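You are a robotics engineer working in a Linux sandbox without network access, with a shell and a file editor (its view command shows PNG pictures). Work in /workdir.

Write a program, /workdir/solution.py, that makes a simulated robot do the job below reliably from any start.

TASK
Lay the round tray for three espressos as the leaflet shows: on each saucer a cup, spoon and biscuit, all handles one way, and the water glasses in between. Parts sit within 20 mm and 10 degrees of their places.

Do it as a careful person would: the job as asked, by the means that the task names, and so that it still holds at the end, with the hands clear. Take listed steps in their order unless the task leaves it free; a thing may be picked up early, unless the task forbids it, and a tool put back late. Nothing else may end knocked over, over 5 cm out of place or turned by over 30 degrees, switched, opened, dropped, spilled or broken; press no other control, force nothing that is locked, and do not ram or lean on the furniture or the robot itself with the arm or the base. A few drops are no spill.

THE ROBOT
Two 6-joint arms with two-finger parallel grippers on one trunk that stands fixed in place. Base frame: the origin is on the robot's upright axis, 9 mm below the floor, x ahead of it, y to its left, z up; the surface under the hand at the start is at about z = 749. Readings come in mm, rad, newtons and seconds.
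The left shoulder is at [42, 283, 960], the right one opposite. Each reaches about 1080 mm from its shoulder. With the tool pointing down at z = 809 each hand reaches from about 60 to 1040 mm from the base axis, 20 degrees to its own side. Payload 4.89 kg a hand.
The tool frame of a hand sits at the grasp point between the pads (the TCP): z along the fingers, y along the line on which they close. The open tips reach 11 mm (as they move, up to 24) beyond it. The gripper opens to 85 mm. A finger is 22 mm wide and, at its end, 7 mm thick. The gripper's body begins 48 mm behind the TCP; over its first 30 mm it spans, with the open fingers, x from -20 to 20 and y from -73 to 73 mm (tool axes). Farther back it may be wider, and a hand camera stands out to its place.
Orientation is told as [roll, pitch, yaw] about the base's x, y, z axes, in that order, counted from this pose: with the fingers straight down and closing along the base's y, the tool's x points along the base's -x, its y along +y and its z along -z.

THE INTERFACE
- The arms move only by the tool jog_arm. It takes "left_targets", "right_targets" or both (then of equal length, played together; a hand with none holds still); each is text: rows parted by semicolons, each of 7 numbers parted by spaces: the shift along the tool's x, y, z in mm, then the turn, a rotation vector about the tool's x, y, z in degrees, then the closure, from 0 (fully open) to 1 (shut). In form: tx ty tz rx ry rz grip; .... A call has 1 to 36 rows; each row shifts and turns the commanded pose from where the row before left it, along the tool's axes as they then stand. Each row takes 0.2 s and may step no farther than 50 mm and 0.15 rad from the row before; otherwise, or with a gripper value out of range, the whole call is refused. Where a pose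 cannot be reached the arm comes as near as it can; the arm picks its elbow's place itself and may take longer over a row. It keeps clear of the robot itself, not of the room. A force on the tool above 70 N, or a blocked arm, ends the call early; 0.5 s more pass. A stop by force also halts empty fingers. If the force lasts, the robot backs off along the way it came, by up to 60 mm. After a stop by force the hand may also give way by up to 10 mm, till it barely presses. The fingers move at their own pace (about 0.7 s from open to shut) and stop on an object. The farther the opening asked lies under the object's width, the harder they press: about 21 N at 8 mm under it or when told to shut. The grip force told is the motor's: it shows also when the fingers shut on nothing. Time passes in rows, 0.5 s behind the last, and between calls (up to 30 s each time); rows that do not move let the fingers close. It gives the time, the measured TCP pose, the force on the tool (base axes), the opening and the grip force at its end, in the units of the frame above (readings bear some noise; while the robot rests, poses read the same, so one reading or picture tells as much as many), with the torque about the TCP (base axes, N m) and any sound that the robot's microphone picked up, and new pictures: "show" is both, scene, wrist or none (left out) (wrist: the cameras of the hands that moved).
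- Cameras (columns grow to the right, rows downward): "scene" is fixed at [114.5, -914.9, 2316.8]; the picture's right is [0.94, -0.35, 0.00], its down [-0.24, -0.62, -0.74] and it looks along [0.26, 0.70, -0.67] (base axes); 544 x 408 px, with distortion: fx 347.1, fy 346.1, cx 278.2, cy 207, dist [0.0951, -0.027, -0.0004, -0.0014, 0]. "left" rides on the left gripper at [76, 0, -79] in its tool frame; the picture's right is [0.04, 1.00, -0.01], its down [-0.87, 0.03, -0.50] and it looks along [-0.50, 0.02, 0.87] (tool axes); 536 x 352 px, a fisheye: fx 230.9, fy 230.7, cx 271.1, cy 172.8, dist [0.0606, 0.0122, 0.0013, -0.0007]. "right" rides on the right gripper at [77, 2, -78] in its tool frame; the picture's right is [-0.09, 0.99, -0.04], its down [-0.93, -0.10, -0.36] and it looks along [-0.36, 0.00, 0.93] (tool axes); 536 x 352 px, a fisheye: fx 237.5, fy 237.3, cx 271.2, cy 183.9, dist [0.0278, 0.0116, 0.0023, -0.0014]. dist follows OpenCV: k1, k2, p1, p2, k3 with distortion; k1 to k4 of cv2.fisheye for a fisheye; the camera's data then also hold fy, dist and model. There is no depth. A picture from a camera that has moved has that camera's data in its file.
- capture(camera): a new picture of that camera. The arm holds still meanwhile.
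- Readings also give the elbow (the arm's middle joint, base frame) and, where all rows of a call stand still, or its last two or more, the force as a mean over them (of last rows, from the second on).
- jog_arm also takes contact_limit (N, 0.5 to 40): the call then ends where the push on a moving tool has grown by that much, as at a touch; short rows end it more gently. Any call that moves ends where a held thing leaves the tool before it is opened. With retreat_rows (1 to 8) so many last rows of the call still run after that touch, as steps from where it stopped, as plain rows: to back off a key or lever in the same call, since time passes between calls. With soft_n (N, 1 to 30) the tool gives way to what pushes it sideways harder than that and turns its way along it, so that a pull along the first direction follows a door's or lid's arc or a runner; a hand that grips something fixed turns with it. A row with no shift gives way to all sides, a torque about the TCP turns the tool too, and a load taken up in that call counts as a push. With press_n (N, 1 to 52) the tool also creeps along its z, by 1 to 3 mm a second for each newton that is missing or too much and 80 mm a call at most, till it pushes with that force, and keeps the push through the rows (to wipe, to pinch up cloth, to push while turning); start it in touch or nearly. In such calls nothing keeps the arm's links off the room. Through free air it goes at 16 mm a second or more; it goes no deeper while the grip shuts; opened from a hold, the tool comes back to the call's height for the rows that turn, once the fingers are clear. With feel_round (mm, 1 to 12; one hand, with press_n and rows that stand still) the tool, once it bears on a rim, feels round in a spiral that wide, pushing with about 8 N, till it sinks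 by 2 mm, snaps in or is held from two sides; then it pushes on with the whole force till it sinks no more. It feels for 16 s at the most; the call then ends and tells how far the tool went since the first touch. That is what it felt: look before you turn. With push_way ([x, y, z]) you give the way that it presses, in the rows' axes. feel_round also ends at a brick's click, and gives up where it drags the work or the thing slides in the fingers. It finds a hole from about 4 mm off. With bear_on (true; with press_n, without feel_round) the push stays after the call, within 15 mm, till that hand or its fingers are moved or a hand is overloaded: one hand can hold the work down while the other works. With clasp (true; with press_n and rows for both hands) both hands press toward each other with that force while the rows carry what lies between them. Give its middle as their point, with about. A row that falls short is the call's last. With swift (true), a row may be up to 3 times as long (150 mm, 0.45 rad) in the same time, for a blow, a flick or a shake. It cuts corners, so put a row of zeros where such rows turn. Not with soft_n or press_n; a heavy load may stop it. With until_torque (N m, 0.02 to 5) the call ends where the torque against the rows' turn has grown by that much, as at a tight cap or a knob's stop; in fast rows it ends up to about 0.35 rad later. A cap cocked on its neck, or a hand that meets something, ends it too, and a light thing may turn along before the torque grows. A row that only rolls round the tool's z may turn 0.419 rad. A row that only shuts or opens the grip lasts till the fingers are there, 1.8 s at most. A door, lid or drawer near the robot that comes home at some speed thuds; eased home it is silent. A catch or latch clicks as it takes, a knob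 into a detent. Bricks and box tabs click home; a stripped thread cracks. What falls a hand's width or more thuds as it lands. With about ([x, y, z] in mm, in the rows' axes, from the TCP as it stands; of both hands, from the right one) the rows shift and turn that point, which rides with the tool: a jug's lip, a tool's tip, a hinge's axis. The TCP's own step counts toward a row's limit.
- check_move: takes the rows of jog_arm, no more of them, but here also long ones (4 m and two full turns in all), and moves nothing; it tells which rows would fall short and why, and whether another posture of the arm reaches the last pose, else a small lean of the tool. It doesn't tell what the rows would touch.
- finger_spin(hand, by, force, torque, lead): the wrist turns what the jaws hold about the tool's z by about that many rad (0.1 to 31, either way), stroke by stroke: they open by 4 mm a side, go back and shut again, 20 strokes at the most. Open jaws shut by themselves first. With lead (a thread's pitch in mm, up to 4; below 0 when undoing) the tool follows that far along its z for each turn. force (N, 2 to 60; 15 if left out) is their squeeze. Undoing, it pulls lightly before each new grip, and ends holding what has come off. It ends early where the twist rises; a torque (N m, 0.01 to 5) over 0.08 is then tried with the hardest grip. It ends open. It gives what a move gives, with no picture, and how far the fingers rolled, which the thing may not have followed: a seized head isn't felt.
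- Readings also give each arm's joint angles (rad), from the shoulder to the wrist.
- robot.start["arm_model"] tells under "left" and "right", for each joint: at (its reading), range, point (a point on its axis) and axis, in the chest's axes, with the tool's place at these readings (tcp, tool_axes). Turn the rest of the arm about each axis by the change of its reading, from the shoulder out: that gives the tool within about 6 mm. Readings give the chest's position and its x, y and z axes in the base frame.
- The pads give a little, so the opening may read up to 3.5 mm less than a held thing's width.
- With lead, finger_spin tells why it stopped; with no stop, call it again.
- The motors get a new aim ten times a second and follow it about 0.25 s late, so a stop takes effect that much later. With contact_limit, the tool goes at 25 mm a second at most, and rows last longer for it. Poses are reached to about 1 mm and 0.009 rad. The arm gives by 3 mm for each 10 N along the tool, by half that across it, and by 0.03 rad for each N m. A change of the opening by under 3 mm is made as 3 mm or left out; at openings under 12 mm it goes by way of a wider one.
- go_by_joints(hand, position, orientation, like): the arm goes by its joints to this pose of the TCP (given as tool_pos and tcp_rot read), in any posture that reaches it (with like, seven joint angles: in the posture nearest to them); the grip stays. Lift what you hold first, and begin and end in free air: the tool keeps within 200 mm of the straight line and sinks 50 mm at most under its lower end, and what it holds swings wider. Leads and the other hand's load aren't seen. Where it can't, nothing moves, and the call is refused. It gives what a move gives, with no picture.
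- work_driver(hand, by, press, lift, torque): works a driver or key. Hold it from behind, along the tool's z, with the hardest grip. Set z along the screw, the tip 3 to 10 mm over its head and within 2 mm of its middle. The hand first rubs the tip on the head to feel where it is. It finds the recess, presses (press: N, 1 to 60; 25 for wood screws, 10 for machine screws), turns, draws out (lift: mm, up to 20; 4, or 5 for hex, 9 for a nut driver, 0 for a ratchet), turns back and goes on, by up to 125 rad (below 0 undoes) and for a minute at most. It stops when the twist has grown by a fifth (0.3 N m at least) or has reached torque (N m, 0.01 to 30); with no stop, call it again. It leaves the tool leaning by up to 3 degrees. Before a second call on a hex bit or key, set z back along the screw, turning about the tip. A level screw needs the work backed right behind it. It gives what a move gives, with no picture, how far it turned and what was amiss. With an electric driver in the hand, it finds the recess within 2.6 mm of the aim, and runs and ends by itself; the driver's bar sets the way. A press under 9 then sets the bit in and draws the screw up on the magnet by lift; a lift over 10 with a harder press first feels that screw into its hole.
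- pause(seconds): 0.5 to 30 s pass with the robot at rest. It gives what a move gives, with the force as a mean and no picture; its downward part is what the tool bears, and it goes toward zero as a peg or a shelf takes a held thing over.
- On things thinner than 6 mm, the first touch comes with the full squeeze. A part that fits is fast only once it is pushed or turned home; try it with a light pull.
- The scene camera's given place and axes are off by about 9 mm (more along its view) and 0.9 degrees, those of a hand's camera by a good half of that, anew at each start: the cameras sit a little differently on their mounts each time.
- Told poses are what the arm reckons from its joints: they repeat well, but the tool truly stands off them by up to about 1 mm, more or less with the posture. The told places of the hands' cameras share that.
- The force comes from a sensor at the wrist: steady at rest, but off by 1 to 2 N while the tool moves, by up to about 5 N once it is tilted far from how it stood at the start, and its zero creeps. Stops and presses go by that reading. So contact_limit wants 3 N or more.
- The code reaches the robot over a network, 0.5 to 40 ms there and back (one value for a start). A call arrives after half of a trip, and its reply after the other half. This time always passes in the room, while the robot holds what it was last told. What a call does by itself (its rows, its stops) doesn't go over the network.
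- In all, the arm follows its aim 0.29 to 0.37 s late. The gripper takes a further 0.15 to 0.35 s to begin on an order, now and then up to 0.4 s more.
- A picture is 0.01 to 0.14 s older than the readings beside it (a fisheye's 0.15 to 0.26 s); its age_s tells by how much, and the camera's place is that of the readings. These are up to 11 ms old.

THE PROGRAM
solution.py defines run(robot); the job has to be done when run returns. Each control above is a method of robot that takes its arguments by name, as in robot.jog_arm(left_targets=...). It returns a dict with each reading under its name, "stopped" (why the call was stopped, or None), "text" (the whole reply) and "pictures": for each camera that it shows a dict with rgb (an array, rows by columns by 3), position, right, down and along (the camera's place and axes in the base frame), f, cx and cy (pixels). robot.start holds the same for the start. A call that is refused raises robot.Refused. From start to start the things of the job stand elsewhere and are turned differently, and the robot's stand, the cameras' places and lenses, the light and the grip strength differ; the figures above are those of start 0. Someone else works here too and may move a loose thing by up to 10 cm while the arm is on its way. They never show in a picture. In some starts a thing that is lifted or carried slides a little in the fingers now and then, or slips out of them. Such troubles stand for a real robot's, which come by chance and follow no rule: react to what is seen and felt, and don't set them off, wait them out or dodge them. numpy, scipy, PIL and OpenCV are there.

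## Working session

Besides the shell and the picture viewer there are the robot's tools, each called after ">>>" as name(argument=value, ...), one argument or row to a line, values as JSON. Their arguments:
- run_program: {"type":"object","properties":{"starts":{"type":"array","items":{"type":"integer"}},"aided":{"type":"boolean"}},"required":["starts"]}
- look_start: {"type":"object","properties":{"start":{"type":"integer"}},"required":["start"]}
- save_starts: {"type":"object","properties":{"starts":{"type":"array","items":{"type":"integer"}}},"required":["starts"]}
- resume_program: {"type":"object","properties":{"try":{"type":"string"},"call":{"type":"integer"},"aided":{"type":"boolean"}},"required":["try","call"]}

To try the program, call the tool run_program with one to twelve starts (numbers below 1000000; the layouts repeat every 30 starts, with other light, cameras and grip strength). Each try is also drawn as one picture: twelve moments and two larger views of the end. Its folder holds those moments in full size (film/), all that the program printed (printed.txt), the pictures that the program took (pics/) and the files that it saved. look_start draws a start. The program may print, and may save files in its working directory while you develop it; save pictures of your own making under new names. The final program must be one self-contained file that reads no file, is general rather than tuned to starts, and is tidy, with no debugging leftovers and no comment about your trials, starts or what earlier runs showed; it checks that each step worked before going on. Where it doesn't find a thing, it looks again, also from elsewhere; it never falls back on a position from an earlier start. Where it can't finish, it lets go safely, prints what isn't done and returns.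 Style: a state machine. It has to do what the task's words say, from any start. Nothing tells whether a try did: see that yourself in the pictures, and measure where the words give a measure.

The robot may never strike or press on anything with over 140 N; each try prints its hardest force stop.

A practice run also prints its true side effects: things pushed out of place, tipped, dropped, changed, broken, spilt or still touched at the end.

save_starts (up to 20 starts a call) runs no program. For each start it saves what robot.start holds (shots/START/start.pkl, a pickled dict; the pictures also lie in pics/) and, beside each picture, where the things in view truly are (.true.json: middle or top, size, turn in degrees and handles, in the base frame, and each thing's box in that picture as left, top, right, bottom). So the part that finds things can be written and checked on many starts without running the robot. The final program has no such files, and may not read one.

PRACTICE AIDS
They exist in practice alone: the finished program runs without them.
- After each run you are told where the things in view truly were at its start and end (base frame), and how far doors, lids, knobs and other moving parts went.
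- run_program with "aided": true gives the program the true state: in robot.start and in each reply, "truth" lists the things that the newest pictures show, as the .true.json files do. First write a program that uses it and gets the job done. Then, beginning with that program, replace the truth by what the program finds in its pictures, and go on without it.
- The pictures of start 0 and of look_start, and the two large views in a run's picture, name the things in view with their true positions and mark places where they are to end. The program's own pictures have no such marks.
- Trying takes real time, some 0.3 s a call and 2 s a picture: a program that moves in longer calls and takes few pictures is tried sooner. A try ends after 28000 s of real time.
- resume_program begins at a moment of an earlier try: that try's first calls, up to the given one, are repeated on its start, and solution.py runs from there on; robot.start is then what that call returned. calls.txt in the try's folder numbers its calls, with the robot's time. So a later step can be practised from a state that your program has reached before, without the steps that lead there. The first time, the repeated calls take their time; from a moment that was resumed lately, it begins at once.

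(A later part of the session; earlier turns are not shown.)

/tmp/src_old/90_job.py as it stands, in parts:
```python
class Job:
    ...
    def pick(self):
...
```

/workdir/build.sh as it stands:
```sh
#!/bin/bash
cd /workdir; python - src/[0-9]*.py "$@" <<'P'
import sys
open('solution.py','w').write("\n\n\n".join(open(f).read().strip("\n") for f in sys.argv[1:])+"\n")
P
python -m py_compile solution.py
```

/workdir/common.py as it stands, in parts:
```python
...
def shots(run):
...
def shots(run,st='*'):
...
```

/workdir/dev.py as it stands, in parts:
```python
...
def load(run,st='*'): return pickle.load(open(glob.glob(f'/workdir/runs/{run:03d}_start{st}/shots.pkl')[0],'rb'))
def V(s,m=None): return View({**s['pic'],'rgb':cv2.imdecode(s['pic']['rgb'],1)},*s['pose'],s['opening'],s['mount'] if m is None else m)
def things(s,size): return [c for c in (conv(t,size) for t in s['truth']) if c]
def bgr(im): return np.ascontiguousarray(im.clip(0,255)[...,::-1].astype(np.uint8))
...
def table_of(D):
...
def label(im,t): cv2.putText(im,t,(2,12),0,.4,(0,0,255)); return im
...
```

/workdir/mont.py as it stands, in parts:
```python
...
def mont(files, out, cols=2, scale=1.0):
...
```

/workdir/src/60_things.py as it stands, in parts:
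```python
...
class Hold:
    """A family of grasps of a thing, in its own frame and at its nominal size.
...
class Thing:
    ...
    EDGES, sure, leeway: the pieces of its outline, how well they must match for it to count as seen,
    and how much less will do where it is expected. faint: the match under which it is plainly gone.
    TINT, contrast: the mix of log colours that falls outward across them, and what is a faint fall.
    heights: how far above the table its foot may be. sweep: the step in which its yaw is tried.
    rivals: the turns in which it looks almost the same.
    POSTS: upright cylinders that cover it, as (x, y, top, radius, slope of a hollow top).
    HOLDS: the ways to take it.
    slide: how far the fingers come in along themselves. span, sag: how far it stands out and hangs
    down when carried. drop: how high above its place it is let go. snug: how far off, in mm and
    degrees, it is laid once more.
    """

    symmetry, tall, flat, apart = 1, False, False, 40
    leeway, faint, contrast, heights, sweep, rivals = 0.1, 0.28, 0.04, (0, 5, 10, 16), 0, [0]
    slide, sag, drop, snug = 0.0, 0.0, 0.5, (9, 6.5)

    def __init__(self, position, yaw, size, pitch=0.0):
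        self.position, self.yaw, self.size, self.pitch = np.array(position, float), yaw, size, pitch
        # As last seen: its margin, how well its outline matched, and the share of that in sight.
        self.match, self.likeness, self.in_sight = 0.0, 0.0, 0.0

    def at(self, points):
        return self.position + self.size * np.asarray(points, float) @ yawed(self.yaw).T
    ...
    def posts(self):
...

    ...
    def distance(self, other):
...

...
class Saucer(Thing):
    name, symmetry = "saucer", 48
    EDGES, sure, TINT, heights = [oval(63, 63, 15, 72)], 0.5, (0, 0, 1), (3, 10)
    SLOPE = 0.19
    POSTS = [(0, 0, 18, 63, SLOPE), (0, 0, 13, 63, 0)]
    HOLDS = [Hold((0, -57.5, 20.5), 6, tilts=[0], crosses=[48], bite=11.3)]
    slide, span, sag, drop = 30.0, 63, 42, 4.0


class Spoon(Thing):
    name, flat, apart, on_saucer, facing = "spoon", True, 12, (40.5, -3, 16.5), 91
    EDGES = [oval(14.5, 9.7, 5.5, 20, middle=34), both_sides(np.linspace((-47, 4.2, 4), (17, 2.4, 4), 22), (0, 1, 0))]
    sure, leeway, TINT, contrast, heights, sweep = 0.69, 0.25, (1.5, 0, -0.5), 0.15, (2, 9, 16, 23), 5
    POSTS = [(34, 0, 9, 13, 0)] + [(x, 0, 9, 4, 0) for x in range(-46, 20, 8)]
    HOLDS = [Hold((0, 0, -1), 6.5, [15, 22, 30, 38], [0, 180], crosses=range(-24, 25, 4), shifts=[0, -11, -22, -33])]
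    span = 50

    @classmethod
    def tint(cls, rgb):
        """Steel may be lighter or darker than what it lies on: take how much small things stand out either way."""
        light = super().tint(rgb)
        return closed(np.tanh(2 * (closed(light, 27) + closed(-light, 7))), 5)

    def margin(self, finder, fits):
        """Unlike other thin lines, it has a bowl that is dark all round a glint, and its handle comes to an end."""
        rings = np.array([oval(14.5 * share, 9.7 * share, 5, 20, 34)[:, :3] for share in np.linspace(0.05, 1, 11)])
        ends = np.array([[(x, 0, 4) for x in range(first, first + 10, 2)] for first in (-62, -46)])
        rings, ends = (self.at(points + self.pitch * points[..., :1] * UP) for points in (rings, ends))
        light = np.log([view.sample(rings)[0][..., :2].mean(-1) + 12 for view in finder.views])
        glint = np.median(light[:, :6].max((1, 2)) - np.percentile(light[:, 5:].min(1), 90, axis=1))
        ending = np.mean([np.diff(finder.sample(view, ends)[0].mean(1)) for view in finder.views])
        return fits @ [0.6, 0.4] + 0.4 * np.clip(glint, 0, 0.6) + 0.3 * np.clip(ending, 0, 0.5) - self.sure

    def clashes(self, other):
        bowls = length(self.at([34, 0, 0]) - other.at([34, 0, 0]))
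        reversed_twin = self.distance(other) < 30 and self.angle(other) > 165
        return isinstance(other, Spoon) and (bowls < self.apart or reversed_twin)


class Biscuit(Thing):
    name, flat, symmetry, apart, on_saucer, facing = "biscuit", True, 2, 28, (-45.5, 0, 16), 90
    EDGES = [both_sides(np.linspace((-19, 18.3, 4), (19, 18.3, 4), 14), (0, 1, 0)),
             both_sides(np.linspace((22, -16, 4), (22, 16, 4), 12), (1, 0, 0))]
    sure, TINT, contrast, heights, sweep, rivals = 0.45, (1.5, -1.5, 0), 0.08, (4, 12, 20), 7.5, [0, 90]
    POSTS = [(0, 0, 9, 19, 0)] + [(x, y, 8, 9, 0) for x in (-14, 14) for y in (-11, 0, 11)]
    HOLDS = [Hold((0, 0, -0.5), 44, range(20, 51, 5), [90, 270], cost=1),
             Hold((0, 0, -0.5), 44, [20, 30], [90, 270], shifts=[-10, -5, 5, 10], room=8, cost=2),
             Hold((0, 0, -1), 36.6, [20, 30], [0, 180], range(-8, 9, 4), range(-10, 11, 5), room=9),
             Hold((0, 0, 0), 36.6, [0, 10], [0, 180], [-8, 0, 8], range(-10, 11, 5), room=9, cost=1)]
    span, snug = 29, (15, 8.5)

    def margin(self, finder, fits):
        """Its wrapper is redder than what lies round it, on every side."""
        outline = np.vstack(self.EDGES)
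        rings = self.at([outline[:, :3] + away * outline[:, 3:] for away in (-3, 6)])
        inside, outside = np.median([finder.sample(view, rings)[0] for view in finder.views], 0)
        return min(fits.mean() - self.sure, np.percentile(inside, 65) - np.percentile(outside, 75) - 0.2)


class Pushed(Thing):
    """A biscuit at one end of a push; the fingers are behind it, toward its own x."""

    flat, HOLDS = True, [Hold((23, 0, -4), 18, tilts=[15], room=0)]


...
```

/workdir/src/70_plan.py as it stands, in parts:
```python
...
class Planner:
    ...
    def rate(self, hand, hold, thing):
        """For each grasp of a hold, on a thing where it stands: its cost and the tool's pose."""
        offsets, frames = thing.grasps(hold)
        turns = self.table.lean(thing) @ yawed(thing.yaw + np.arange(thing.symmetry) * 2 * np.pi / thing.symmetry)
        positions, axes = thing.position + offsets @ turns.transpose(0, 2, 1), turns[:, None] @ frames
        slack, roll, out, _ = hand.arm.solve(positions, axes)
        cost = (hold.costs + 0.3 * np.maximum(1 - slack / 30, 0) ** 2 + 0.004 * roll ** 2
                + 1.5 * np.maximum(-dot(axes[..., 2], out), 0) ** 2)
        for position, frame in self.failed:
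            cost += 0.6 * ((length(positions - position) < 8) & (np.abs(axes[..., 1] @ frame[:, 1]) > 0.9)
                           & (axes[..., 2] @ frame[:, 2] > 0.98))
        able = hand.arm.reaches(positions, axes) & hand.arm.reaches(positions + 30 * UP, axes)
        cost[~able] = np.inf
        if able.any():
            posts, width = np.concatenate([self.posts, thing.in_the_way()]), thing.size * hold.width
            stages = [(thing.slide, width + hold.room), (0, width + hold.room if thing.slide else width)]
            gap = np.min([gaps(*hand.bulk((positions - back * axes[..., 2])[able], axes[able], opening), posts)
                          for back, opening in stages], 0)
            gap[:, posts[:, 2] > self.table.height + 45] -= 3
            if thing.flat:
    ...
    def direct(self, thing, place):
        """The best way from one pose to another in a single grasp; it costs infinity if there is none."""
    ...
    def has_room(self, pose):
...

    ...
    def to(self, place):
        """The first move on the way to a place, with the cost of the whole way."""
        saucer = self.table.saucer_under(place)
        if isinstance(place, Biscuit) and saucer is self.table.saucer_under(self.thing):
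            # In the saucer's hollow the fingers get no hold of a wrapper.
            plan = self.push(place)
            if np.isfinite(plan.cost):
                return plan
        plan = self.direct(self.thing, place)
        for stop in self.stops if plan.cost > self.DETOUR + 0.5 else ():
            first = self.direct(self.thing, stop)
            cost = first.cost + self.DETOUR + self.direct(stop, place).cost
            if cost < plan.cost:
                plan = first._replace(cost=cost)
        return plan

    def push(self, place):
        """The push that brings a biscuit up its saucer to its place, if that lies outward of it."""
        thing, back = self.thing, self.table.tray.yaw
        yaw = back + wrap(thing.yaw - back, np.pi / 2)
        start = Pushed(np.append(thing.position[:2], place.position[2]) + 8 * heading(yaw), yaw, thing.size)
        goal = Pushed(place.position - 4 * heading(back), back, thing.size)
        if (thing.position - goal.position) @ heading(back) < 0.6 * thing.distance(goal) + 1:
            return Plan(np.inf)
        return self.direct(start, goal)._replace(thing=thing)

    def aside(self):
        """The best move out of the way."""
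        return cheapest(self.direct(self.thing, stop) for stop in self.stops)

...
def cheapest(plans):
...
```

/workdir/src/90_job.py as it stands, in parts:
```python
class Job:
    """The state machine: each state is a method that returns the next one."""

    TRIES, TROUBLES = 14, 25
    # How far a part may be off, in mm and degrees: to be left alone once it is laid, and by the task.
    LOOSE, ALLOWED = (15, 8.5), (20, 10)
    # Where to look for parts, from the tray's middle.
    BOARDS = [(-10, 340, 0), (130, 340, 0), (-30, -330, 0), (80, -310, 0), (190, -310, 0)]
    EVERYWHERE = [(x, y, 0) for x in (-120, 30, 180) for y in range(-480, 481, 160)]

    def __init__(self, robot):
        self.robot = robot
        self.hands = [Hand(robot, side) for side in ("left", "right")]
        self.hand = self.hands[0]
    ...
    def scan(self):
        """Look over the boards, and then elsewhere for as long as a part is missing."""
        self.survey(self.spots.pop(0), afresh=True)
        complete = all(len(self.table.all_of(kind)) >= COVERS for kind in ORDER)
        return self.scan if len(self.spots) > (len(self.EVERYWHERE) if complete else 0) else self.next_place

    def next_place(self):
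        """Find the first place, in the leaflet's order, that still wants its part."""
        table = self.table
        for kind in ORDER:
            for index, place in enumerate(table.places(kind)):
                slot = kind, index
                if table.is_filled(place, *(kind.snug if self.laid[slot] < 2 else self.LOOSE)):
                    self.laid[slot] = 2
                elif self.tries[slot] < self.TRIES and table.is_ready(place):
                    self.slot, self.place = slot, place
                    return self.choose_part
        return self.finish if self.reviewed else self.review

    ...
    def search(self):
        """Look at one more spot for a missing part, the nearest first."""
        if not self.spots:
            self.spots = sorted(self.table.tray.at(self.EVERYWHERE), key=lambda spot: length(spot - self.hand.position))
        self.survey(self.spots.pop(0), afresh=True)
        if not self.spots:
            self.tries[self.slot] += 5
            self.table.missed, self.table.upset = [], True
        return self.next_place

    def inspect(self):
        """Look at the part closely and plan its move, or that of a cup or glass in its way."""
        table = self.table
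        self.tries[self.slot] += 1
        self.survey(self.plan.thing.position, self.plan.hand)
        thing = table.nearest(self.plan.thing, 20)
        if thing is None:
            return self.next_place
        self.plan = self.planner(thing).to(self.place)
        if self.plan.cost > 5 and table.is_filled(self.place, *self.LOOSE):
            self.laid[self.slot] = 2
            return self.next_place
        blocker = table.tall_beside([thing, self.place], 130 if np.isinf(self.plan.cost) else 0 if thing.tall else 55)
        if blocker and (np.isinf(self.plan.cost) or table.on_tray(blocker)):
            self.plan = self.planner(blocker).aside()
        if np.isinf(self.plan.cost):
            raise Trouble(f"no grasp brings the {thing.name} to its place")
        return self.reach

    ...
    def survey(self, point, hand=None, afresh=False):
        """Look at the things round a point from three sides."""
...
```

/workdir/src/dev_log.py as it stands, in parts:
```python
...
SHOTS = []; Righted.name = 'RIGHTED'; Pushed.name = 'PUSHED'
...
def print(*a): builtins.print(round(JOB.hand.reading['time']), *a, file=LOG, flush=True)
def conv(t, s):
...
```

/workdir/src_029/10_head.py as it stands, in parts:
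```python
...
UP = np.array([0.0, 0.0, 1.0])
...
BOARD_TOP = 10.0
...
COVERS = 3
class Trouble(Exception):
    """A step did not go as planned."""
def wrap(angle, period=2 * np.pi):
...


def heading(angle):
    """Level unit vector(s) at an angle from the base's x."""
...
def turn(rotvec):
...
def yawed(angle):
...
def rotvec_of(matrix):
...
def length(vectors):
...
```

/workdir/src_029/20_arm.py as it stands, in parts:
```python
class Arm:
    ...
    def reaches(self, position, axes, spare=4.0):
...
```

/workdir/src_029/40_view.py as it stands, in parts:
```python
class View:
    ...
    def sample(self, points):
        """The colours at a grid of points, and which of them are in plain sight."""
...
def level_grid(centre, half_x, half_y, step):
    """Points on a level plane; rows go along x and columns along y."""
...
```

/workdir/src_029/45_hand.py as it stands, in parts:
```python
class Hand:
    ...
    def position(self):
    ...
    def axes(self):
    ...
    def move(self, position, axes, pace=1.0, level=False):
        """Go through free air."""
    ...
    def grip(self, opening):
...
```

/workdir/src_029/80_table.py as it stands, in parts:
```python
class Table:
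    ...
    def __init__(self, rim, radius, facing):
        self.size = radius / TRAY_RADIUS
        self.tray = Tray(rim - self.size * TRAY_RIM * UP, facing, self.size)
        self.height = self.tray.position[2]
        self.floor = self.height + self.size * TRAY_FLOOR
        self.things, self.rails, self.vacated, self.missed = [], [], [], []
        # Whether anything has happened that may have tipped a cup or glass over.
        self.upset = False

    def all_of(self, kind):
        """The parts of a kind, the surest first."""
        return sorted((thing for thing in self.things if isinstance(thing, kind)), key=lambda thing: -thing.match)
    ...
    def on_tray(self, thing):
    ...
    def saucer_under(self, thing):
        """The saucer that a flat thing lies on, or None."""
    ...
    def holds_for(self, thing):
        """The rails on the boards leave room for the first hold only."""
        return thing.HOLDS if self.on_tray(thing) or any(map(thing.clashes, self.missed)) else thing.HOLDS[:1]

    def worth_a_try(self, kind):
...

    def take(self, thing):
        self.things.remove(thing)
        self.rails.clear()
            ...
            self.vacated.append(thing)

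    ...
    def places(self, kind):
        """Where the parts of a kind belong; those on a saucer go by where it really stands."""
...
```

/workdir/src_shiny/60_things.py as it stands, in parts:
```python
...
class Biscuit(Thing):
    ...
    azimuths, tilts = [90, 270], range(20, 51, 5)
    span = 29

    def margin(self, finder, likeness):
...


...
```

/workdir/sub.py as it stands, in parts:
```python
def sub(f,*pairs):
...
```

```bash
cd /workdir && python - <<'E'
from sub import sub
import re
sub('src/60_things.py',
("(0, 0, 13, 63, 0)]","(0, 0, 11.5, 63, 0)]"),
("""    \"\"\"A biscuit at one end of a push; the fingers are behind it, toward its own x.\"\"\"

    flat, HOLDS = True, [Hold((23, 0, -4), 18, tilts=[15], room=0)]
""","""    \"\"\"A biscuit at one end of a push across a saucer; the fingers are behind it, toward its own x.\"\"\"

    flat, POSTS, HOLDS = True, [(0, 0, 13, 63, 0)], [Hold((23, 0, 12), 18, tilts=[15], room=0)]

    def in_the_way(self):
        \"\"\"The tips keep a little above the saucer, so as not to drag it along.\"\"\"
        return self.posts()
"""),
("    span, snug = 29, (15, 8.5)\n","    span = 29\n"),
("slide, sag, drop, snug = 0.0, 0.0, 0.5, (9, 6.5)","slide, sag, drop = 0.0, 0.0, 0.5"),
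(""" it is let go. snug: how far off, in mm and
    degrees, it is laid once more.
""",""" it is let go.
"""))
s=open('src/70_plan.py').read()
a,b=s.index("    def push(self, place):"),s.index("    def aside(self):")
s=s[:a]+'''    def push(self, saucer):
        """The best push of a biscuit out to a saucer's rim, if possible to the front."""
        thing, table, plans = self.thing, self.table, []
        for off_front in np.radians(np.arange(-90, 91, 30)):
            back = table.tray.yaw + off_front
            yaw = back + wrap(thing.yaw - back, np.pi / 2)
            start = Pushed([*thing.position[:2], table.floor] + 8 * heading(yaw), yaw, thing.size)
            goal = Pushed([*saucer.position[:2], table.floor] - 48 * thing.size * heading(back), back, thing.size)
            straight = (thing.position - goal.position) @ heading(back) > 0.7 * thing.distance(goal) + 1
            if straight and self.has_room(Biscuit(goal.position, back + np.pi / 2, thing.size)):
                plan = self.direct(start, goal)
                plans.append(plan._replace(thing=thing, cost=plan.cost + 3 * abs(off_front)))
        return cheapest(plans)

'''+s[b:]
open('src/70_plan.py','w').write(s)
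sub('src/70_plan.py',("""        saucer = self.table.saucer_under(place)
        if isinstance(place, Biscuit) and saucer is self.table.saucer_under(self.thing):
            # In the saucer's hollow the fingers get no hold of a wrapper.
            plan = self.push(place)
""","""        saucer = self.table.saucer_under(self.thing)
        if saucer and isinstance(self.thing, Biscuit):
            # The fingers get no hold of a wrapper in a saucer's hollow, only where it stands out over the rim.
            plan = self.push(saucer)
"""))
sub('src/90_job.py',("""    # How far a part may be off, in mm and degrees: to be left alone once it is laid, and by the task.
    LOOSE, ALLOWED = (15, 8.5), (20, 10)""","""    # How far a part may be off, in mm and degrees: when first laid, to be left alone later, and by the task.
    SNUG, LOOSE, ALLOWED = (9, 6.5), (15, 8.5), (20, 10)"""),("kind.snug","self.SNUG"))
E
grep -n snug src/*.py; ./build.sh src/dev_log.py src/dev_tip.py; python t44.py; python t37.py
grep -h '^[0-9]* spoon [0-9]' runs/02[89]_*/log.txt | sed 's/.*ERR//; s/[][]/ /g' | awk '{print $4}' | sort -n | tr '\n' ' '
```

```text
Pushed 5.9 19 [-1.3 13.2 13.3] [-28.   11.4  13.3] [ 14.8   0.2 -55.1] [  4.1  -0.3 -56.9] 0.2
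Pushed 8.9 19 [13.4 -8.6 13.3] [-18.6  23.9  13.3] [  7.3 -12.8 -55.1] [  3.4  -2.3 -56.9] 0.2
Pushed 6.7 19 [-12.8  -7.   13.3] [-28.   11.4  13.3] [  3.9   4.8 -56.7] [  4.1  -0.3 -56.9] 0.1
Pushed 9.4 19 [-17.6  45.2  15.6] [-23.9 -18.6  13.3] [ -6.6  21.3 -52.5] [  2.3   3.4 -56.9] 0.0
Biscuit 3.9 38 [-68.1 -18.4  14.8] [-18.4  16.3  13.7] [ 10.1   5.2 -55.9] [ -4.3 -19.2 -53.5] 0.3
saucer 0.9 True; spoon 2.5 True; glass 0.0 True; cup 0.0 True; glass 0.0 True; fallen glass 0.3 True; glass 0.0 True; glass 0.0 True; 0.3 0.9 0.9 1.0 1.1 1.3 1.4 1.4 1.5 1.5 1.6 1.6 1.8 1.9 2.0 2.1 2.1 2.1 2.1 2.3 2.5 2.7 2.8 2.8 2.8 2.8 2.9 3.0 3.4 3.7 3.9 4.0 4.2 4.4 4.7 5.1 5.6 7.2 7.5 8.3 8.6 9.0 11.4 13.9 19.2 
```

```bash
cd /workdir && python - <<'E'
from sub import sub
sub('src/60_things.py',("(40.5, -3, 16.5), 91","(40.5, -3, 16.5), 90"))
sub('src/90_job.py',("(15, 8.5)","(15, 8)"),("self.plan.cost > 5 and","self.plan.cost > 7 and"))
E
cat > src/dev_tip.py <<'E'
rng = np.random.default_rng(int(time.time() * 1000) % 100000)
N = Counter(); Job.TROUBLES = 70
_next, _carry, _reach, _push, _grasp2 = Job.next_place, Job.carry, Job.reach, Job.push, Job.grasp
def true(self, k):
    T = [c for s in SHOTS[-3:] for c in (conv(x, k.size) for x in s['truth']) if type(c) is type(k)]
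    return min(T, key=k.distance, default=k)
def where(self):
    t = self.table; k = self.plan.thing; b = true(self, k); s = t.saucer_under(b)
    d = (b.position - (s.position if s else [*k.position[:2], t.height + 10])) @ yawed(t.tray.yaw) / t.size
    return f"({'S' if s else 'B'}{len(SHOTS) - 3} {d[0]:.0f} {d[1]:.0f} z{d[2]:.0f} y{np.degrees(wrap(b.yaw - self.place.yaw, np.pi)):.0f} t{getattr(b, 't', {}).get('tilt')})"
def next_place(self):
    for i in range(3): self.tries[Cup, i] = self.tries[Glass, i] = 99
    r = _next(self)
    return None if r == self.review else r
def carry(self):
    p, t, hand = self.plan, self.table, self.hand
    if type(p.thing) is Biscuit and p.place is self.place:
        N[self.slot] += 1
        if N[self.slot] < 7: self.tries[self.slot] = 5; t.missed.clear(); self.failed_grasps.clear()
        if N[self.slot] < 5 and not t.on_tray(p.thing):
            hand.move(hand.position + 30 * UP, hand.axes, 0.4)
            hand.move(hand.position + [rng.normal(0, 6), rng.normal(0, 10), rng.uniform(0, 30)], turn(rng.normal(0, .15, 3)) @ hand.axes, 0.4)
            if not hand.holds: print('X LOST')
            hand.grip(p.opening); raise Trouble('LET FALL')
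        if N[self.slot] < 7:
            to = t.places(Saucer)[rng.integers(self.slot[1] + 1)].position + rng.uniform(10, 42) * heading(t.tray.yaw + np.pi + rng.uniform(-1.8, 1.8))
            d = np.append((to - p.place.position)[:2], 14); R = yawed(rng.uniform(-.9, .9))
            if not p.hand.arm.reaches(p.put[0] + d, R @ p.put[1], 15): R = R.T
            if p.hand.arm.reaches(p.put[0] + d, R @ p.put[1], 15):
                q = Biscuit(p.place.position + d, p.place.yaw + rotvec_of(R)[2], t.size)
                self.plan = p._replace(place=q, put=(q.position + R @ (p.put[0] - p.place.position), R @ p.put[1])); q.position[2] -= 14
    return _carry(self)
def reach(self):
    p = self.plan
    if type(p.thing) is Biscuit:
        z = np.degrees(np.arcsin(p.pick[1][2, :2]))
        print('X', where(self), 'PUSH' if type(p.place) is Pushed else f"w{p.width / p.thing.size:.0f} {z[0]:.0f},{z[1]:.0f}")
    return _reach(self)
def grasp(self):
    on = type(self.plan.thing) is Biscuit
    try: r = _grasp2(self)
    except Trouble: print('X MISS'); raise
    if on: print('X GOT')
    return r
Job.next_place, Job.carry, Job.reach, Job.grasp = next_place, carry, reach, grasp
E
./build.sh src/dev_log.py src/dev_tip.py
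```

```text
(no output)
```

>>> run_program(
  starts=[232,216,225,235],
  aided=true,
)

```text
start 232: the program ran to its end; ended at 2048 s after 1060 calls; force stops 1, the hardest at 70 N; side effects: none; picture: runs/032_start232/film.png
truly, at the start (base frame, mm): round bar tray middle [815.0, 102.0, 751.0], turned -84.0 degrees; small saucer middle [669.0, 491.0, 757.0], turned -21.0 degrees; demitasse cup middle [1016.0, -146.0, 775.0], turned -132.0 degrees; demitasse spoon middle [781.0, -182.0, 762.0], turned 89.0 degrees; wrapped ginger biscuit middle [779.0, -294.0, 762.0], turned -91.0 degrees; small water glass middle [931.0, -134.0, 785.0], turned -30.0 degrees; small saucer middle [782.0, 377.0, 757.0], turned -135.0 degrees; demitasse cup middle [1013.0, -225.0, 775.0], turned -50.0 degrees; demitasse spoon middle [821.0, -183.0, 762.0], turned 89.0 degrees; wrapped ginger biscuit middle [833.0, -295.0, 762.0], turned -91.0 degrees; small water glass middle [917.0, -222.0, 785.0], turned -156.0 degrees; small saucer middle [876.0, 504.0, 757.0], turned -172.0 degrees; demitasse cup middle [1011.0, -308.0, 775.0], turned 20.0 degrees; demitasse spoon middle [853.0, -200.0, 760.0], turned 79.0 degrees; wrapped ginger biscuit middle [887.0, -296.0, 762.0], turned -91.0 degrees; small water glass middle [884.0, 365.0, 785.0], turned 54.0 degrees
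truly, at the end (base frame, mm): round bar tray middle [815.0, 102.0, 751.0], turned -84.0 degrees; small saucer middle [906.0, 108.0, 752.0], turned -44.0 degrees; demitasse cup middle [1023.0, -131.0, 775.0], turned -129.0 degrees; wrapped ginger biscuit middle [720.0, 173.0, 761.0], turned -86.0 degrees; small water glass middle [936.0, -126.0, 785.0], turned -27.0 degrees; small saucer middle [764.0, 177.0, 752.0], turned -129.0 degrees; demitasse cup middle [1025.0, -211.0, 775.0], turned -47.0 degrees; demitasse spoon middle [800.0, 176.0, 764.0], turned 98.0 degrees; wrapped ginger biscuit middle [879.0, -329.0, 753.0], turned -92.0 degrees; small water glass middle [927.0, -215.0, 785.0], turned -153.0 degrees; small saucer middle [777.0, 19.0, 752.0], turned -171.0 degrees; demitasse cup middle [1027.0, -293.0, 775.0], turned 24.0 degrees; demitasse spoon middle [816.0, 18.0, 764.0], turned 95.0 degrees; small water glass middle [884.0, 365.0, 785.0], turned 54.0 degrees; beech board middle [919.0, -221.0, 748.0], turned -88.0 degrees; green staff t-shirt middle [1003.0, -507.0, 777.0], its own corners (two of the hem, then the upper outer ends) [[879.0, -461.0, 740.0], [957.0, -487.0, 740.0], [990.0, -575.0, 739.0], [925.0, -385.0, 739.0]], the middle of its top edge [1124.0, -518.0, 740.0], 14% lying open

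start 216: the program ran to its end; ended at 2175 s after 1181 calls; force stops 0; side effects: none; picture: runs/032_start216/film.png
truly, at the start (base frame, mm): round bar tray middle [791.0, -171.0, 762.0], turned -88.0 degrees; small saucer middle [763.0, 229.0, 767.0], turned -41.0 degrees; demitasse cup middle [914.0, -408.0, 786.0], turned -2.0 degrees; demitasse spoon middle [684.0, -463.0, 770.0], turned 77.0 degrees; wrapped ginger biscuit middle [688.0, -575.0, 773.0], turned 90.0 degrees; small water glass middle [830.0, -430.0, 797.0], turned 19.0 degrees; small saucer middle [844.0, 85.0, 767.0], turned -67.0 degrees; demitasse cup middle [915.0, -487.0, 786.0], turned -160.0 degrees; demitasse spoon middle [728.0, -448.0, 772.0], turned 90.0 degrees; wrapped ginger biscuit middle [742.0, -575.0, 773.0], turned 90.0 degrees; small water glass middle [815.0, -506.0, 797.0], turned -79.0 degrees; small saucer middle [955.0, 198.0, 767.0], turned 45.0 degrees; demitasse cup middle [935.0, -571.0, 786.0], turned 137.0 degrees; demitasse spoon middle [761.0, -451.0, 772.0], turned 84.0 degrees; wrapped ginger biscuit middle [796.0, -575.0, 773.0], turned 90.0 degrees; small water glass middle [952.0, 89.0, 796.0], turned 131.0 degrees
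truly, at the end (base frame, mm): round bar tray middle [791.0, -171.0, 762.0], turned -88.0 degrees; small saucer middle [766.0, -82.0, 763.0], turned -63.0 degrees; demitasse cup middle [915.0, -406.0, 786.0], turned -3.0 degrees; demitasse spoon middle [803.0, -95.0, 775.0], turned 77.0 degrees; wrapped ginger biscuit middle [838.0, -174.0, 774.0], turned -109.0 degrees; small water glass middle [831.0, -426.0, 797.0], turned 18.0 degrees; small saucer middle [883.0, -198.0, 763.0], turned -112.0 degrees; demitasse cup middle [916.0, -484.0, 786.0], turned -161.0 degrees; demitasse spoon middle [921.0, -212.0, 776.0], turned 76.0 degrees; wrapped ginger biscuit middle [748.0, -493.0, 763.0], turned 87.0 degrees; small water glass middle [815.0, -502.0, 797.0], turned -80.0 degrees; small saucer middle [724.0, -237.0, 763.0], turned 53.0 degrees; demitasse cup middle [934.0, -569.0, 786.0], turned 136.0 degrees; demitasse spoon middle [761.0, -251.0, 775.0], turned 79.0 degrees; wrapped ginger biscuit middle [721.0, -78.0, 773.0], turned -100.0 degrees; small water glass middle [952.0, 89.0, 796.0], turned 131.0 degrees

start 225: the program ran to its end; ended at 2606 s after 1373 calls; force stops 0; side effects: trio biscuit was dropped, not set down; picture: runs/032_start225/film.png
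truly, at the start (base frame, mm): round bar tray middle [775.0, 171.0, 744.0], turned -77.0 degrees; small saucer middle [601.0, 567.0, 750.0], turned -179.0 degrees; demitasse cup middle [965.0, 9.0, 768.0], turned 20.0 degrees; demitasse spoon middle [744.0, -119.0, 756.0], turned 132.0 degrees; wrapped ginger biscuit middle [781.0, -227.0, 757.0], turned 15.0 degrees; small water glass middle [869.0, -19.0, 778.0], turned -100.0 degrees; small saucer middle [677.0, 462.0, 750.0], turned 159.0 degrees; demitasse cup middle [997.0, -72.0, 768.0], turned 68.0 degrees; demitasse spoon middle [791.0, -117.0, 754.0], turned 132.0 degrees; wrapped ginger biscuit middle [838.0, -208.0, 757.0], turned 109.0 degrees; small water glass middle [916.0, -125.0, 778.0], turned -151.0 degrees; small saucer middle [754.0, 575.0, 750.0], turned -88.0 degrees; demitasse cup middle [1035.0, -159.0, 768.0], turned 8.0 degrees; demitasse spoon middle [828.0, -91.0, 756.0], turned 148.0 degrees; wrapped ginger biscuit middle [894.0, -188.0, 757.0], turned 18.0 degrees; small water glass middle [819.0, 447.0, 776.0], turned 91.0 degrees
truly, at the end (base frame, mm): round bar tray middle [706.0, 206.0, 744.0], turned -78.0 degrees; small saucer middle [638.0, 276.0, 745.0], turned 152.0 degrees; demitasse cup middle [962.0, 6.0, 768.0], turned 21.0 degrees; demitasse spoon middle [935.0, 184.0, 735.0], turned 93.0 degrees; wrapped ginger biscuit middle [817.0, 203.0, 741.0], turned 112.0 degrees; small water glass middle [601.0, 566.0, 776.0], turned -42.0 degrees; small saucer middle [794.0, 220.0, 751.0], turned -56.0 degrees; demitasse cup middle [996.0, -74.0, 768.0], turned 69.0 degrees; demitasse spoon middle [716.0, 127.0, 757.0], turned 102.0 degrees; wrapped ginger biscuit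 middle [784.0, 177.0, 741.0], turned -167.0 degrees; small water glass middle [916.0, -129.0, 778.0], turned -150.0 degrees; small saucer middle [680.0, 124.0, 745.0], turned -88.0 degrees; demitasse spoon middle [671.0, 275.0, 756.0], turned 104.0 degrees; wrapped ginger biscuit middle [806.0, 60.0, 737.0], turned 117.0 degrees; small water glass middle [819.0, 447.0, 776.0], turned 91.0 degrees; beech board middle [892.0, -119.0, 742.0], turned -70.0 degrees

start 235: the program ran to its end; ended at 1973 s after 1072 calls; force stops 0; side effects: none; picture: runs/032_start235/film.png
truly, at the start (base frame, mm): round bar tray middle [802.0, -22.0, 746.0], turned -84.0 degrees; small saucer middle [755.0, 412.0, 752.0], turned 78.0 degrees; demitasse cup middle [977.0, -290.0, 772.0], turned -63.0 degrees; demitasse spoon middle [710.0, -327.0, 757.0], turned 88.0 degrees; wrapped ginger biscuit middle [706.0, -439.0, 758.0], turned -92.0 degrees; small water glass middle [863.0, -284.0, 783.0], turned -49.0 degrees; small saucer middle [846.0, 259.0, 752.0], turned -111.0 degrees; demitasse cup middle [965.0, -381.0, 772.0], turned -42.0 degrees; demitasse spoon middle [750.0, -321.0, 756.0], turned 86.0 degrees; wrapped ginger biscuit middle [760.0, -451.0, 758.0], turned -101.0 degrees; small water glass middle [848.0, -358.0, 783.0], turned -82.0 degrees; small saucer middle [946.0, 363.0, 752.0], turned 74.0 degrees; demitasse cup middle [979.0, -477.0, 772.0], turned -53.0 degrees; demitasse spoon middle [801.0, -331.0, 757.0], turned 88.0 degrees; wrapped ginger biscuit middle [828.0, -444.0, 758.0], turned -92.0 degrees; small water glass middle [970.0, 247.0, 782.0], turned 124.0 degrees
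truly, at the end (base frame, mm): round bar tray middle [802.0, -22.0, 746.0], turned -84.0 degrees; small saucer middle [762.0, 68.0, 748.0], turned 56.0 degrees; demitasse cup middle [979.0, -289.0, 772.0], turned -62.0 degrees; demitasse spoon middle [941.0, -36.0, 761.0], turned 88.0 degrees; wrapped ginger biscuit middle [852.0, -26.0, 758.0], turned -92.0 degrees; small water glass middle [865.0, -284.0, 783.0], turned -49.0 degrees; small saucer middle [745.0, -103.0, 748.0], turned -104.0 degrees; demitasse cup middle [967.0, -381.0, 772.0], turned -42.0 degrees; demitasse spoon middle [804.0, 61.0, 761.0], turned 85.0 degrees; wrapped ginger biscuit middle [717.0, 74.0, 757.0], turned -99.0 degrees; small water glass middle [847.0, 259.0, 782.0], turned -76.0 degrees; small saucer middle [900.0, -31.0, 748.0], turned 60.0 degrees; demitasse cup middle [981.0, -476.0, 772.0], turned -53.0 degrees; demitasse spoon middle [785.0, -110.0, 761.0], turned 86.0 degrees; wrapped ginger biscuit middle [695.0, -101.0, 758.0], turned -96.0 degrees; small water glass middle [970.0, 247.0, 782.0], turned 124.0 degrees
```

```bash
cd /workdir && cat > lg3.sh <<'E'
for f in runs/$1_*/log.txt; do echo "== ${f:14:3}"; grep ' X \|touch pick\|reach:\|inspect:\|Not done: the bis\|spoon [0-9]\|Error' $f | sed 's/^[0-9]* *//; s/^X //; s/reach: the hand met.*/MET/; s/touch pick /tp/; s/ cost.*//; s/inspect: no grasp.*/NOGRASP/; s/Not done.*at/NOTDONE/' | cut -c1-50 | tr '\n' ' ' | cut -c1-2000; echo; done
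E
bash lg3.sh 032
```

```text
== 216
tp11.4 tp4.6 spoon 0 right tp4.0 spoon 1 right spoon 2 right (B85 -0 0 z9 y14 t0) w44 -20,-0 GOT (B92 -0 -0 z9 y14 t0) w44 -20,-0 GOT (B99 -1 0 z9 y18 t0) w44 -20,-0 GOT (B106 -0 1 z5 y16 t23) w44 -20,-0 tp4.2 MISS (B113 -0 0 z-0 y14 t0) w37 20,8 tp2.8 MISS (B120 0 0 z-0 y13 t0) w37 20,8 tp3.3 MISS (B127 0 0 z-0 y13 t0) w44 -20,-0 tp6.4 MET (B134 0 -0 z-0 y13 t0) w37 -20,-8 tp2.0 MISS (B141 -0 0 z-0 y12 t0) w37 20,4 GOT (B148 -0 1 z-0 y-1 t0) w44 -20,-0 tp7.2 MET (B155 -0 0 z-0 y-1 t0) w37 -20,-4 GOT (S162 -16 12 z11 y-34 t0) PUSH (B172 0 1 z-0 y12 t0) w44 -20,-0 GOT (B179 -0 0 z-0 y5 t0) w44 -20,-0 tp6.6 MET (B186 -0 0 z-0 y5 t0) w37 -20,-8 tp2.0 MISS (B193 0 -0 z-0 y10 t0) w37 20,-8 tp2.9 MISS (B200 0 1 z9 y14 t0) w44 -40,-0 GOT (B207 0 0 z-0 y6 t0) w44 -20,-0 tp5.9 MISS (B214 -0 -0 z-0 y6 t0) w37 30,8 GOT (B221 -0 -0 z-0 y12 t0) w44 -20,-0 tp6.2 MET (B228 0 -0 z-0 y15 t0) w44 -20,-0 tp7.7 MET (B235 0 1 z-0 y15 t0) w37 20,4 tp4.2 GOT (B242 0 -0 z-0 y12 t0) w44 -20,-0 tp6.8 MET (B249 -0 -1 z-0 y15 t0) w44 -20,-0 tp4.4 MISS (B256 0 1 z-0 y15 t0) w37 20,4 GOT (S263 -1 -21 z11 y-5 t0) PUSH (S270 -25 42 z15 y29 t16) PUSH (B277 -0 -1 z-0 y12 t0) w44 -20,-0 tp5.1 MISS (B284 0 -0 z-0 y11 t0) w44 -35,0 tp6.3 MET (B291 1 -0 z-0 y11 t0) w44 -20,-0 tp6.1 MET (B361 0 -0 z-0 y11 t0) w44 -35,0 tp5.8 MISS (B368 0 -0 z-0 y11 t0) w44 -20,-0 tp6.4 MET (B375 0 -0 z-0 y11 t0) w44 -20,-0 tp6.6 MET NOTDONE 1 of its 3 places. 

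== 225
tp11.9 tp12.3 tp3.9 spoon 0 left tp3.4 spoon 1 left tp3.4 spoon 2 left (B95 1 -0 z11 y9 t0) w44 -20,-0 GOT (B102 1 1 z11 y-85 t0) w44 -20,-0 GOT (B109 0 0 z0 y-77 t0) w44 -20,-0 GOT (B116 1 3 z5 y-87 t28) w44 -20,-0 tp5.5 MISS (B123 1 0 z0 y-81 t0) w37 -20,-8 tp5.1 MISS (B130 0 0 z0 y-79 t0) w37 -20,-4 tp5.5 MISS (B137 1 1 z11 y14 t0) w44 -20,-0 GOT (B144 0 0 z0 y-78 t0) w44 -20,-0 GOT (S151 -31 9 z11 y-41 t6) PUSH (S158 -49 15 z13 y-15 t15) PUSH tp5.5 (S165 -9 -40 z12 y9 t11) PUSH (S172 -25 42 z13 y29 t16) PUSH tp34.7 SEEN WRONG 176 spoon 0.06 [ 7.9 61.9  0.6] 159.3 SEEN WRONG 182 spoon 0.07 [ 9.1 62.  -2.4] 156.8 tp0.5 MISS MISS MISS MISS MISS MISS MISS MISS MISS MISS (S264 31 -44 z14 y44 t16) PUSH tp33.9 (B281 -0 1 z11 y2 t0) w44 -20,-0 GOT (S288 -11 -26 z11 y-10 t3) PUSH (S295 1 45 z12 y-5 t16) PUSH tp69.9 (S302 2 37 z13 y-5 t11) PUSH (S309 -2 -43 z12 y-2 t15) PUSH tp42.3 (B326 1 -0 z11 y-81 t0) w44 -20,-0 GOT NOGRASP NOGRASP NOGRASP NOGRASP NOGRASP NOGRASP NOGRASP NOGRASP NOGRASP NOGRASP NOGRASP NOGRASP NOGRASP NOGRASP NOGRASP NOGRASP NOGRASP NOGRASP NOGRASP NOGRASP NOGRASP NOGRASP NOGRASP NOGRASP NOGRASP NOGRASP NOGRASP NOGRASP NOGRASP NOGRASP NOGRASP NOTDONE 3 of its 3 places. 

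== 232
tp11.7 SEEN WRONG 19 spoon 0.18 [-1.4  0.1 -9.7] -0.1 SEEN WRONG 19 spoon 0.14 [-0.1  0.3 -9.3] 1.0 spoon 0 left spoon 1 right spoon 2 right (B77 1 0 z9 y-6 t0) w44 -25,0 GOT (B84 -1 -0 z9 y-6 t0) w44 -25,0 GOT (B91 0 -1 z0 y-12 t0) w44 -25,0 tp8.8 MET (B98 -1 -1 z0 y-12 t0) w37 -30,-8 GOT (B105 -0 -1 z0 y-7 t0) w44 -25,0 tp6.4 MET (B112 -1 -0 z0 y-7 t0) w37 -30,-8 GOT (B119 1 -1 z9 y-6 t0) w44 -30,0 GOT (S126 -28 4 z12 y11 t5) PUSH (B133 0 -1 z0 y-2 t0) w44 -20,-0 tp6.8 MET (B140 -0 0 z0 y-2 t0) w37 -20,-4 tp1.9 GOT (B147 1 -1 z0 y-1 t0) w44 -20,-0 (B154 -0 -0 z0 y-1 t0) w44 -20,-0 (B161 -0 -0 z0 y-1 t0) w44 -20,-0 tp8.2 MET (B167 1 -1 z0 y-1 t0) w37 -20,-4 GOT (B173 1 -1 z0 y-1 t0) w44 -20,-0 tp7.6 MET (B179 1 -1 z0 y-1 t0) w37 -20,-4 GOT (B185 0 -1 z0 y-1 t0) w44 -20,-0 tp6.1 MET (B191 0 -1 z0 y-1 t0) w37 -20,-4 GOT (B197 0 -2 z0 y-2 t0) w44 -20,-0 tp4.3 MISS (B203 -1 -1 z0 y-2 t0) w37 -20,-8 GOT (B209 1 -2 z0 y-2 t0) w44 -20,-0 tp4.6 MISS (B215 -1 -1 z0 y-1 t0) w37 -20,-8 GOT (B221 1 -2 z0 y-2 t0) w44 -20,-0 tp3.3 MISS (B227 1 -2 z0 y-2 t0) w37 -20,-8 MISS (B233 0 -0 z0 y-2 t0) w37 20,4 tp2.3 MISS (B239 -0 -0 z-10 y-7 t0) w44 -20,-0 GOT (B308 0 -1 z0 y-4 t0) w44 20,-0 tp7.7 MET (B315 0 -1 z0 y-4 t0) w37 20,-8 tp2.7 MISS (B322 0 -1 z0 y-4 t0) w37 20,-8 tp2.6 MISS (B392 -0 -1 z0 y-7 t0) w44 -35,0 tp7.7 MET NOTDONE 1 of its 3 places. 

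== 235
tp11.3 spoon 0 right spoon 1 right tp3.2 tp2.0 spoon 2 right spoon 2 right (B81 0 0 z10 y-5 t0) w44 -20,-0 GOT (B88 -0 -1 z1 y-14 t7) w44 -20,-0 tp5.2 MISS (B95 -0 0 z0 y-14 t0) w37 20,4 MISS (B102 0 -0 z0 y-15 t0) w37 -20,-4 tp1.6 MISS (B109 -0 0 z10 y4 t0) w44 -20,-0 GOT (B116 0 -0 z10 y8 t0) w44 -20,-0 GOT (B123 0 1 z10 y5 t0) w44 -20,-0 GOT (B130 -0 0 z10 y10 t0) w44 -20,-0 GOT (S137 -19 4 z10 y2 t0) PUSH (B144 -0 0 z10 y4 t0) w44 -35,0 GOT (B151 -0 -0 z-10 y4 t0) w44 -20,-0 tp8.2 MET (B158 -1 -0 z-10 y4 t0) w37 -20,0 GOT (B165 -0 0 z-10 y-9 t0) w44 -20,-0 GOT (B172 0 -0 z-10 y-6 t0) w44 -20,-0 GOT (B179 -1 -0 z-10 y43 t0) w44 -20,-0 GOT (S186 -12 13 z11 y-0 t0) PUSH (S193 -6 -48 z14 y-0 t15) w37 -9,-3 GOT (S200 -10 -18 z11 y-17 t0) PUSH (S207 -7 -48 z14 y-0 t16) w37 -9,-3 GOT (B214 -1 1 z10 y-5 t0) w44 -50,0 GOT (B228 0 0 z10 y-12 t0) w44 -20,-0 GOT (B235 1 0 z2 y-14 t8) w44 -20,-0 tp4.3 MISS (B242 0 0 z0 y-13 t0) w37 -20,-8 tp2.2 MISS (B249 -1 0 z0 y-14 t0) w37 -20,-4 GOT (B256 0 0 z0 y12 t0) w44 -20,-0 tp7.7 MET (B263 0 0 z0 y12 t0) w37 20,8 tp3.1 MISS (B270 0 -0 z0 y11 t0) w37 20,4 GOT (B277 -0 0 z0 y11 t0) w44 -20,-0 tp7.0 MET (B284 -1 1 z0 y11 t0) w37 20,8 tp3.3 MISS (B291 0 0 z0 y11 t0) w37 20,-8 tp3.0 MISS SEEN WRONG 331 spoon 0.02 [-9.3 -4.8 12.7] -0.7 (B361 -0 0 z0 y11 t0) w44 -20,-0 GOT (S368 -10 -16 z11 y-41 t0) PUSH 
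```

```bash
cd /workdir
grep -B3 -A1 'STOP.*force\|STOP.*70' runs/032_start232/log.txt | cut -c1-170; cat > t45.py <<'E'
from dev import *
ims=[]
for st,ii in((216,(85,113,148,221,291)),(232,(91,133,197,308,105)),(235,(95,151,256,242,88)),(225,(95,109,123,144,116))):
    D=load(32,st); S=D['shots']; t=table_of(D)
    for i in ii:
        g=level_grid(np.zeros(3),55,55,.6)[::-1,::-1]+[*S[i]['target'][:2],t.height+19]
        ims.append(label(bgr(V(S[i+1]).sample(g)[0]),f'{st} {i}'))
mont(ims,'v/a.png',7)
E
python t45.py
```

```text
1211 grasp: the fingers did not get the biscuit
1228 X (B233 0 -0 z0 y-2 t0) w37 20,4
1236    touch pick 2.3
1239    STOP stopped in row 2 (right hand): the force on the tool passed its limit at 70 N (the readings are from after the stop); the commanded pose is now the me
1239 X MISS
```

View /workdir/v/a.png

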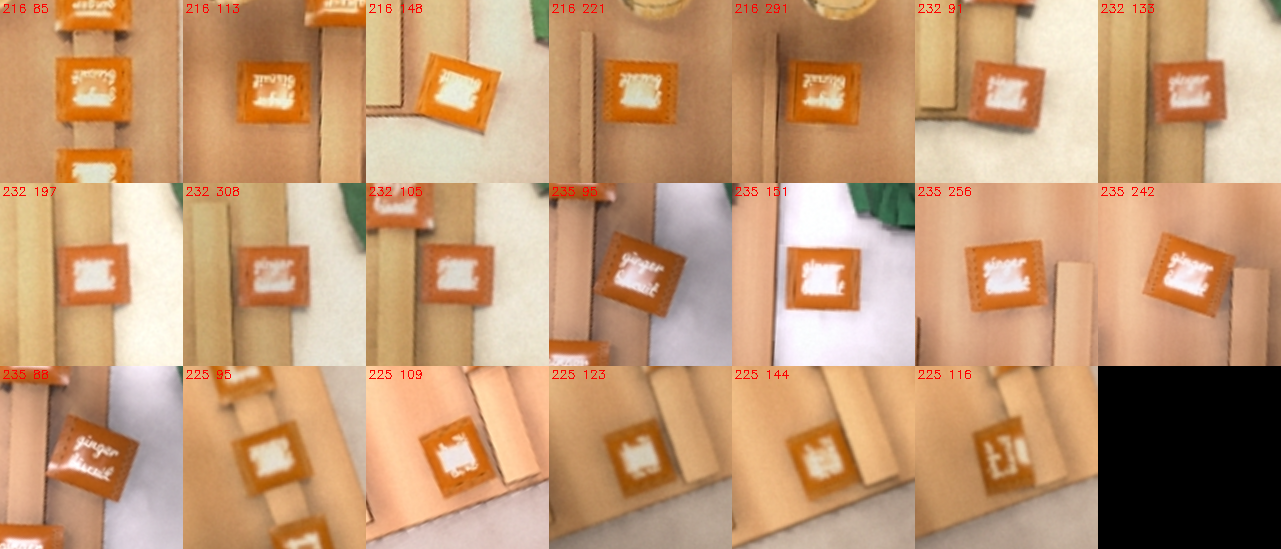

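```bash
cd /workdir && python - <<'E'
from sub import sub
sub('src/60_things.py',
("""             Hold((0, 0, -1), 36.6, [20, 30], [0, 180], range(-8, 9, 4), range(-10, 11, 5), room=9),
             Hold((0, 0, 0), 36.6, [0, 10], [0, 180], [-8, 0, 8], range(-10, 11, 5), room=9, cost=1)]""",
"""             Hold((0, 0, -0.5), 36.6, [20, 30], [0, 180], shifts=range(-10, 11, 5), room=9),
             Hold((0, 0, 0), 36.6, [0, 10], [0, 180], shifts=range(-10, 11, 5), room=9, cost=1)]"""))
sub('src/70_plan.py',
("""            cost += 0.6 * ((length(positions - position) < 8) & (np.abs(axes[..., 1] @ frame[:, 1]) > 0.9)
                           & (axes[..., 2] @ frame[:, 2] > 0.98))
""","""            apart, closes_alike = length(positions - position), np.abs(axes[..., 1] @ frame[:, 1]) > 0.9
            cost += closes_alike * (0.6 * (apart < 40) + 0.6 * (apart < 8) * (axes[..., 2] @ frame[:, 2] > 0.98))
"""),
("if saucer and isinstance(self.thing, Biscuit):","if saucer and isinstance(self.thing, Biscuit) and self.thing.distance(saucer) < 44 * saucer.size:"),
("np.arange(-90, 91, 30)","np.arange(-90, 91, 15)"),
("""            straight = (thing.position - goal.position) @ heading(back) > 0.7 * thing.distance(goal) + 1
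""","""            straight = 0.8 * thing.distance(goal) < (thing.position - goal.position) @ heading(back) < 60
"""))
sub('src/80_table.py',
("""        \"\"\"The rails on the boards leave room for the first hold only.\"\"\"
        return thing.HOLDS if self.on_tray(thing) or any(map(thing.clashes, self.missed)) else thing.HOLDS[:1]
""","""        \"\"\"A biscuit on its rail is taken by its ends; beside the rail, with the fingers closing along that.\"\"\"
        if not isinstance(thing, Biscuit) or self.on_tray(thing) or any(map(thing.clashes, self.missed)):
            return thing.HOLDS
        beside_rail = thing.position[2] < self.height + BOARD_TOP + 6
        return thing.HOLDS[2:3] if beside_rail and abs(heading(thing.yaw) @ self.row) < 0.7 else thing.HOLDS[:1]
"""),
("""        self.upset = False
""","""        self.upset = False
        # The way in which the biscuits are lined up on their rail.
        self.row = heading(facing)
"""),
("""    def take(self, thing):
""","""    def note_row(self):
        points = np.array([biscuit.position for biscuit in self.all_of(Biscuit)[:COVERS]])
        if len(points) > 1:
            self.row = np.linalg.svd(points - points.mean(0))[2][0]

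    def take(self, thing):
"""))
sub('src/90_job.py',
("""        self.survey(self.spots.pop(0), afresh=True)
        complete =""","""        self.survey(self.spots.pop(0), afresh=True)
        self.table.note_row()
        complete ="""),
("self.tries[self.slot] += 5","self.tries[self.slot] += 1 if self.table.missed else 5"),
("""            raise Trouble(f"no grasp brings""","""            table.missed.append(thing)
            raise Trouble(f"no grasp brings"""))
E
./build.sh src/dev_log.py src/dev_tip.py; python t44.py; python t37.py; cat > t46.py <<'E'
from dev import *
R=[]
for f in glob.glob('runs/0[23][1289]_*/shots.pkl'):
    if '022' in f: continue
    D=pickle.load(open(f,'rb')); t=table_of(D); S=D['shots']
    for s in S:
        if s['tag']=='hover' and s['kind']=='biscuit' and length((s['target']-t.tray.position)[:2])>200:
            c=s['truth'] and min((c for c in things(s,t.size) if type(c) is Biscuit),key=lambda c:length(c.position-s['target']),default=None)
            R.append((s['target'][2]-t.height-10,c.position[2]-t.height-10 if c else 10))
R=np.array(R)
for lo,hi in((-15,-5),(-5,2.5),(2.5,7.5),(7.5,20)): m=(R[:,1]>lo)&(R[:,1]<hi); print(lo,m.sum(),np.percentile(R[m,0],[0,5,50,95,100]))
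E
echo; python t46.py
```

```text
Pushed 5.9 19 [-1.3 13.2 13.3] [-28.   11.4  13.3] [ 14.8   0.2 -55.1] [  4.1  -0.3 -56.9] 0.4
Pushed 8.1 19 [13.4 -8.6 13.3] [-24.1  18.2  13.3] [  7.3 -12.8 -55.1] [  3.8  -1.4 -56.9] 0.4
Pushed 6.7 19 [-12.8  -7.   13.3] [-28.   11.4  13.3] [  3.9   4.8 -56.7] [  4.1  -0.3 -56.9] 0.0
Biscuit 4.7 38 [-13.   16.6  11.8] [-20.8  -3.   11.8] [ -6.8  24.6 -50.9] [ -8.4  20.3 -52.6] 0.3
Biscuit 3.9 38 [-59.7  31.3  15.6] [-21.7 -12.9  11.8] [  8.8  -2.2 -56.3] [ -8.4  20.3 -52.6] 0.3
saucer 0.9 True; spoon 2.5 True; glass 0.0 True; cup 0.0 True; glass 0.0 True; fallen glass 0.3 True; glass 0.0 True; glass 0.0 True; 
-15 5 [-11.2 -11.2 -10.5  -9.5  -9.4]
-5 54 [-2.1 -0.2  1.2  2.9  3.9]
2.5 2 [-1.  -0.8  1.2  3.3  3.5]
7.5 93 [ 5.5  7.2  9.6 11.1 12.6]
```

```bash
cd /workdir && python - <<'E'
from sub import sub
sub('src/70_plan.py',("straight = 0.8 * thing.distance(goal) <","straight = 0.85 * thing.distance(goal) - 3 <"))
sub('src/80_table.py',("BOARD_TOP + 6","BOARD_TOP + 5"))
E
./build.sh src/dev_log.py src/dev_tip.py; python t44.py | cut -c1-60
```

```text
Pushed 5.9 19 [-1.3 13.2 13.3] [-28.   11.4  13.3] [ 14.8   
Pushed 8.1 19 [13.4 -8.6 13.3] [-24.1  18.2  13.3] [  7.3 -1
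Pushed 6.7 19 [-12.8  -7.   13.3] [-28.   11.4  13.3] [  3.9
Biscuit 4.7 38 [-13.   16.6  11.8] [-20.8  -3.   11.8] [ -6.
Biscuit 3.9 38 [-59.7  31.3  15.6] [-21.7 -12.9  11.8] [  8.
```

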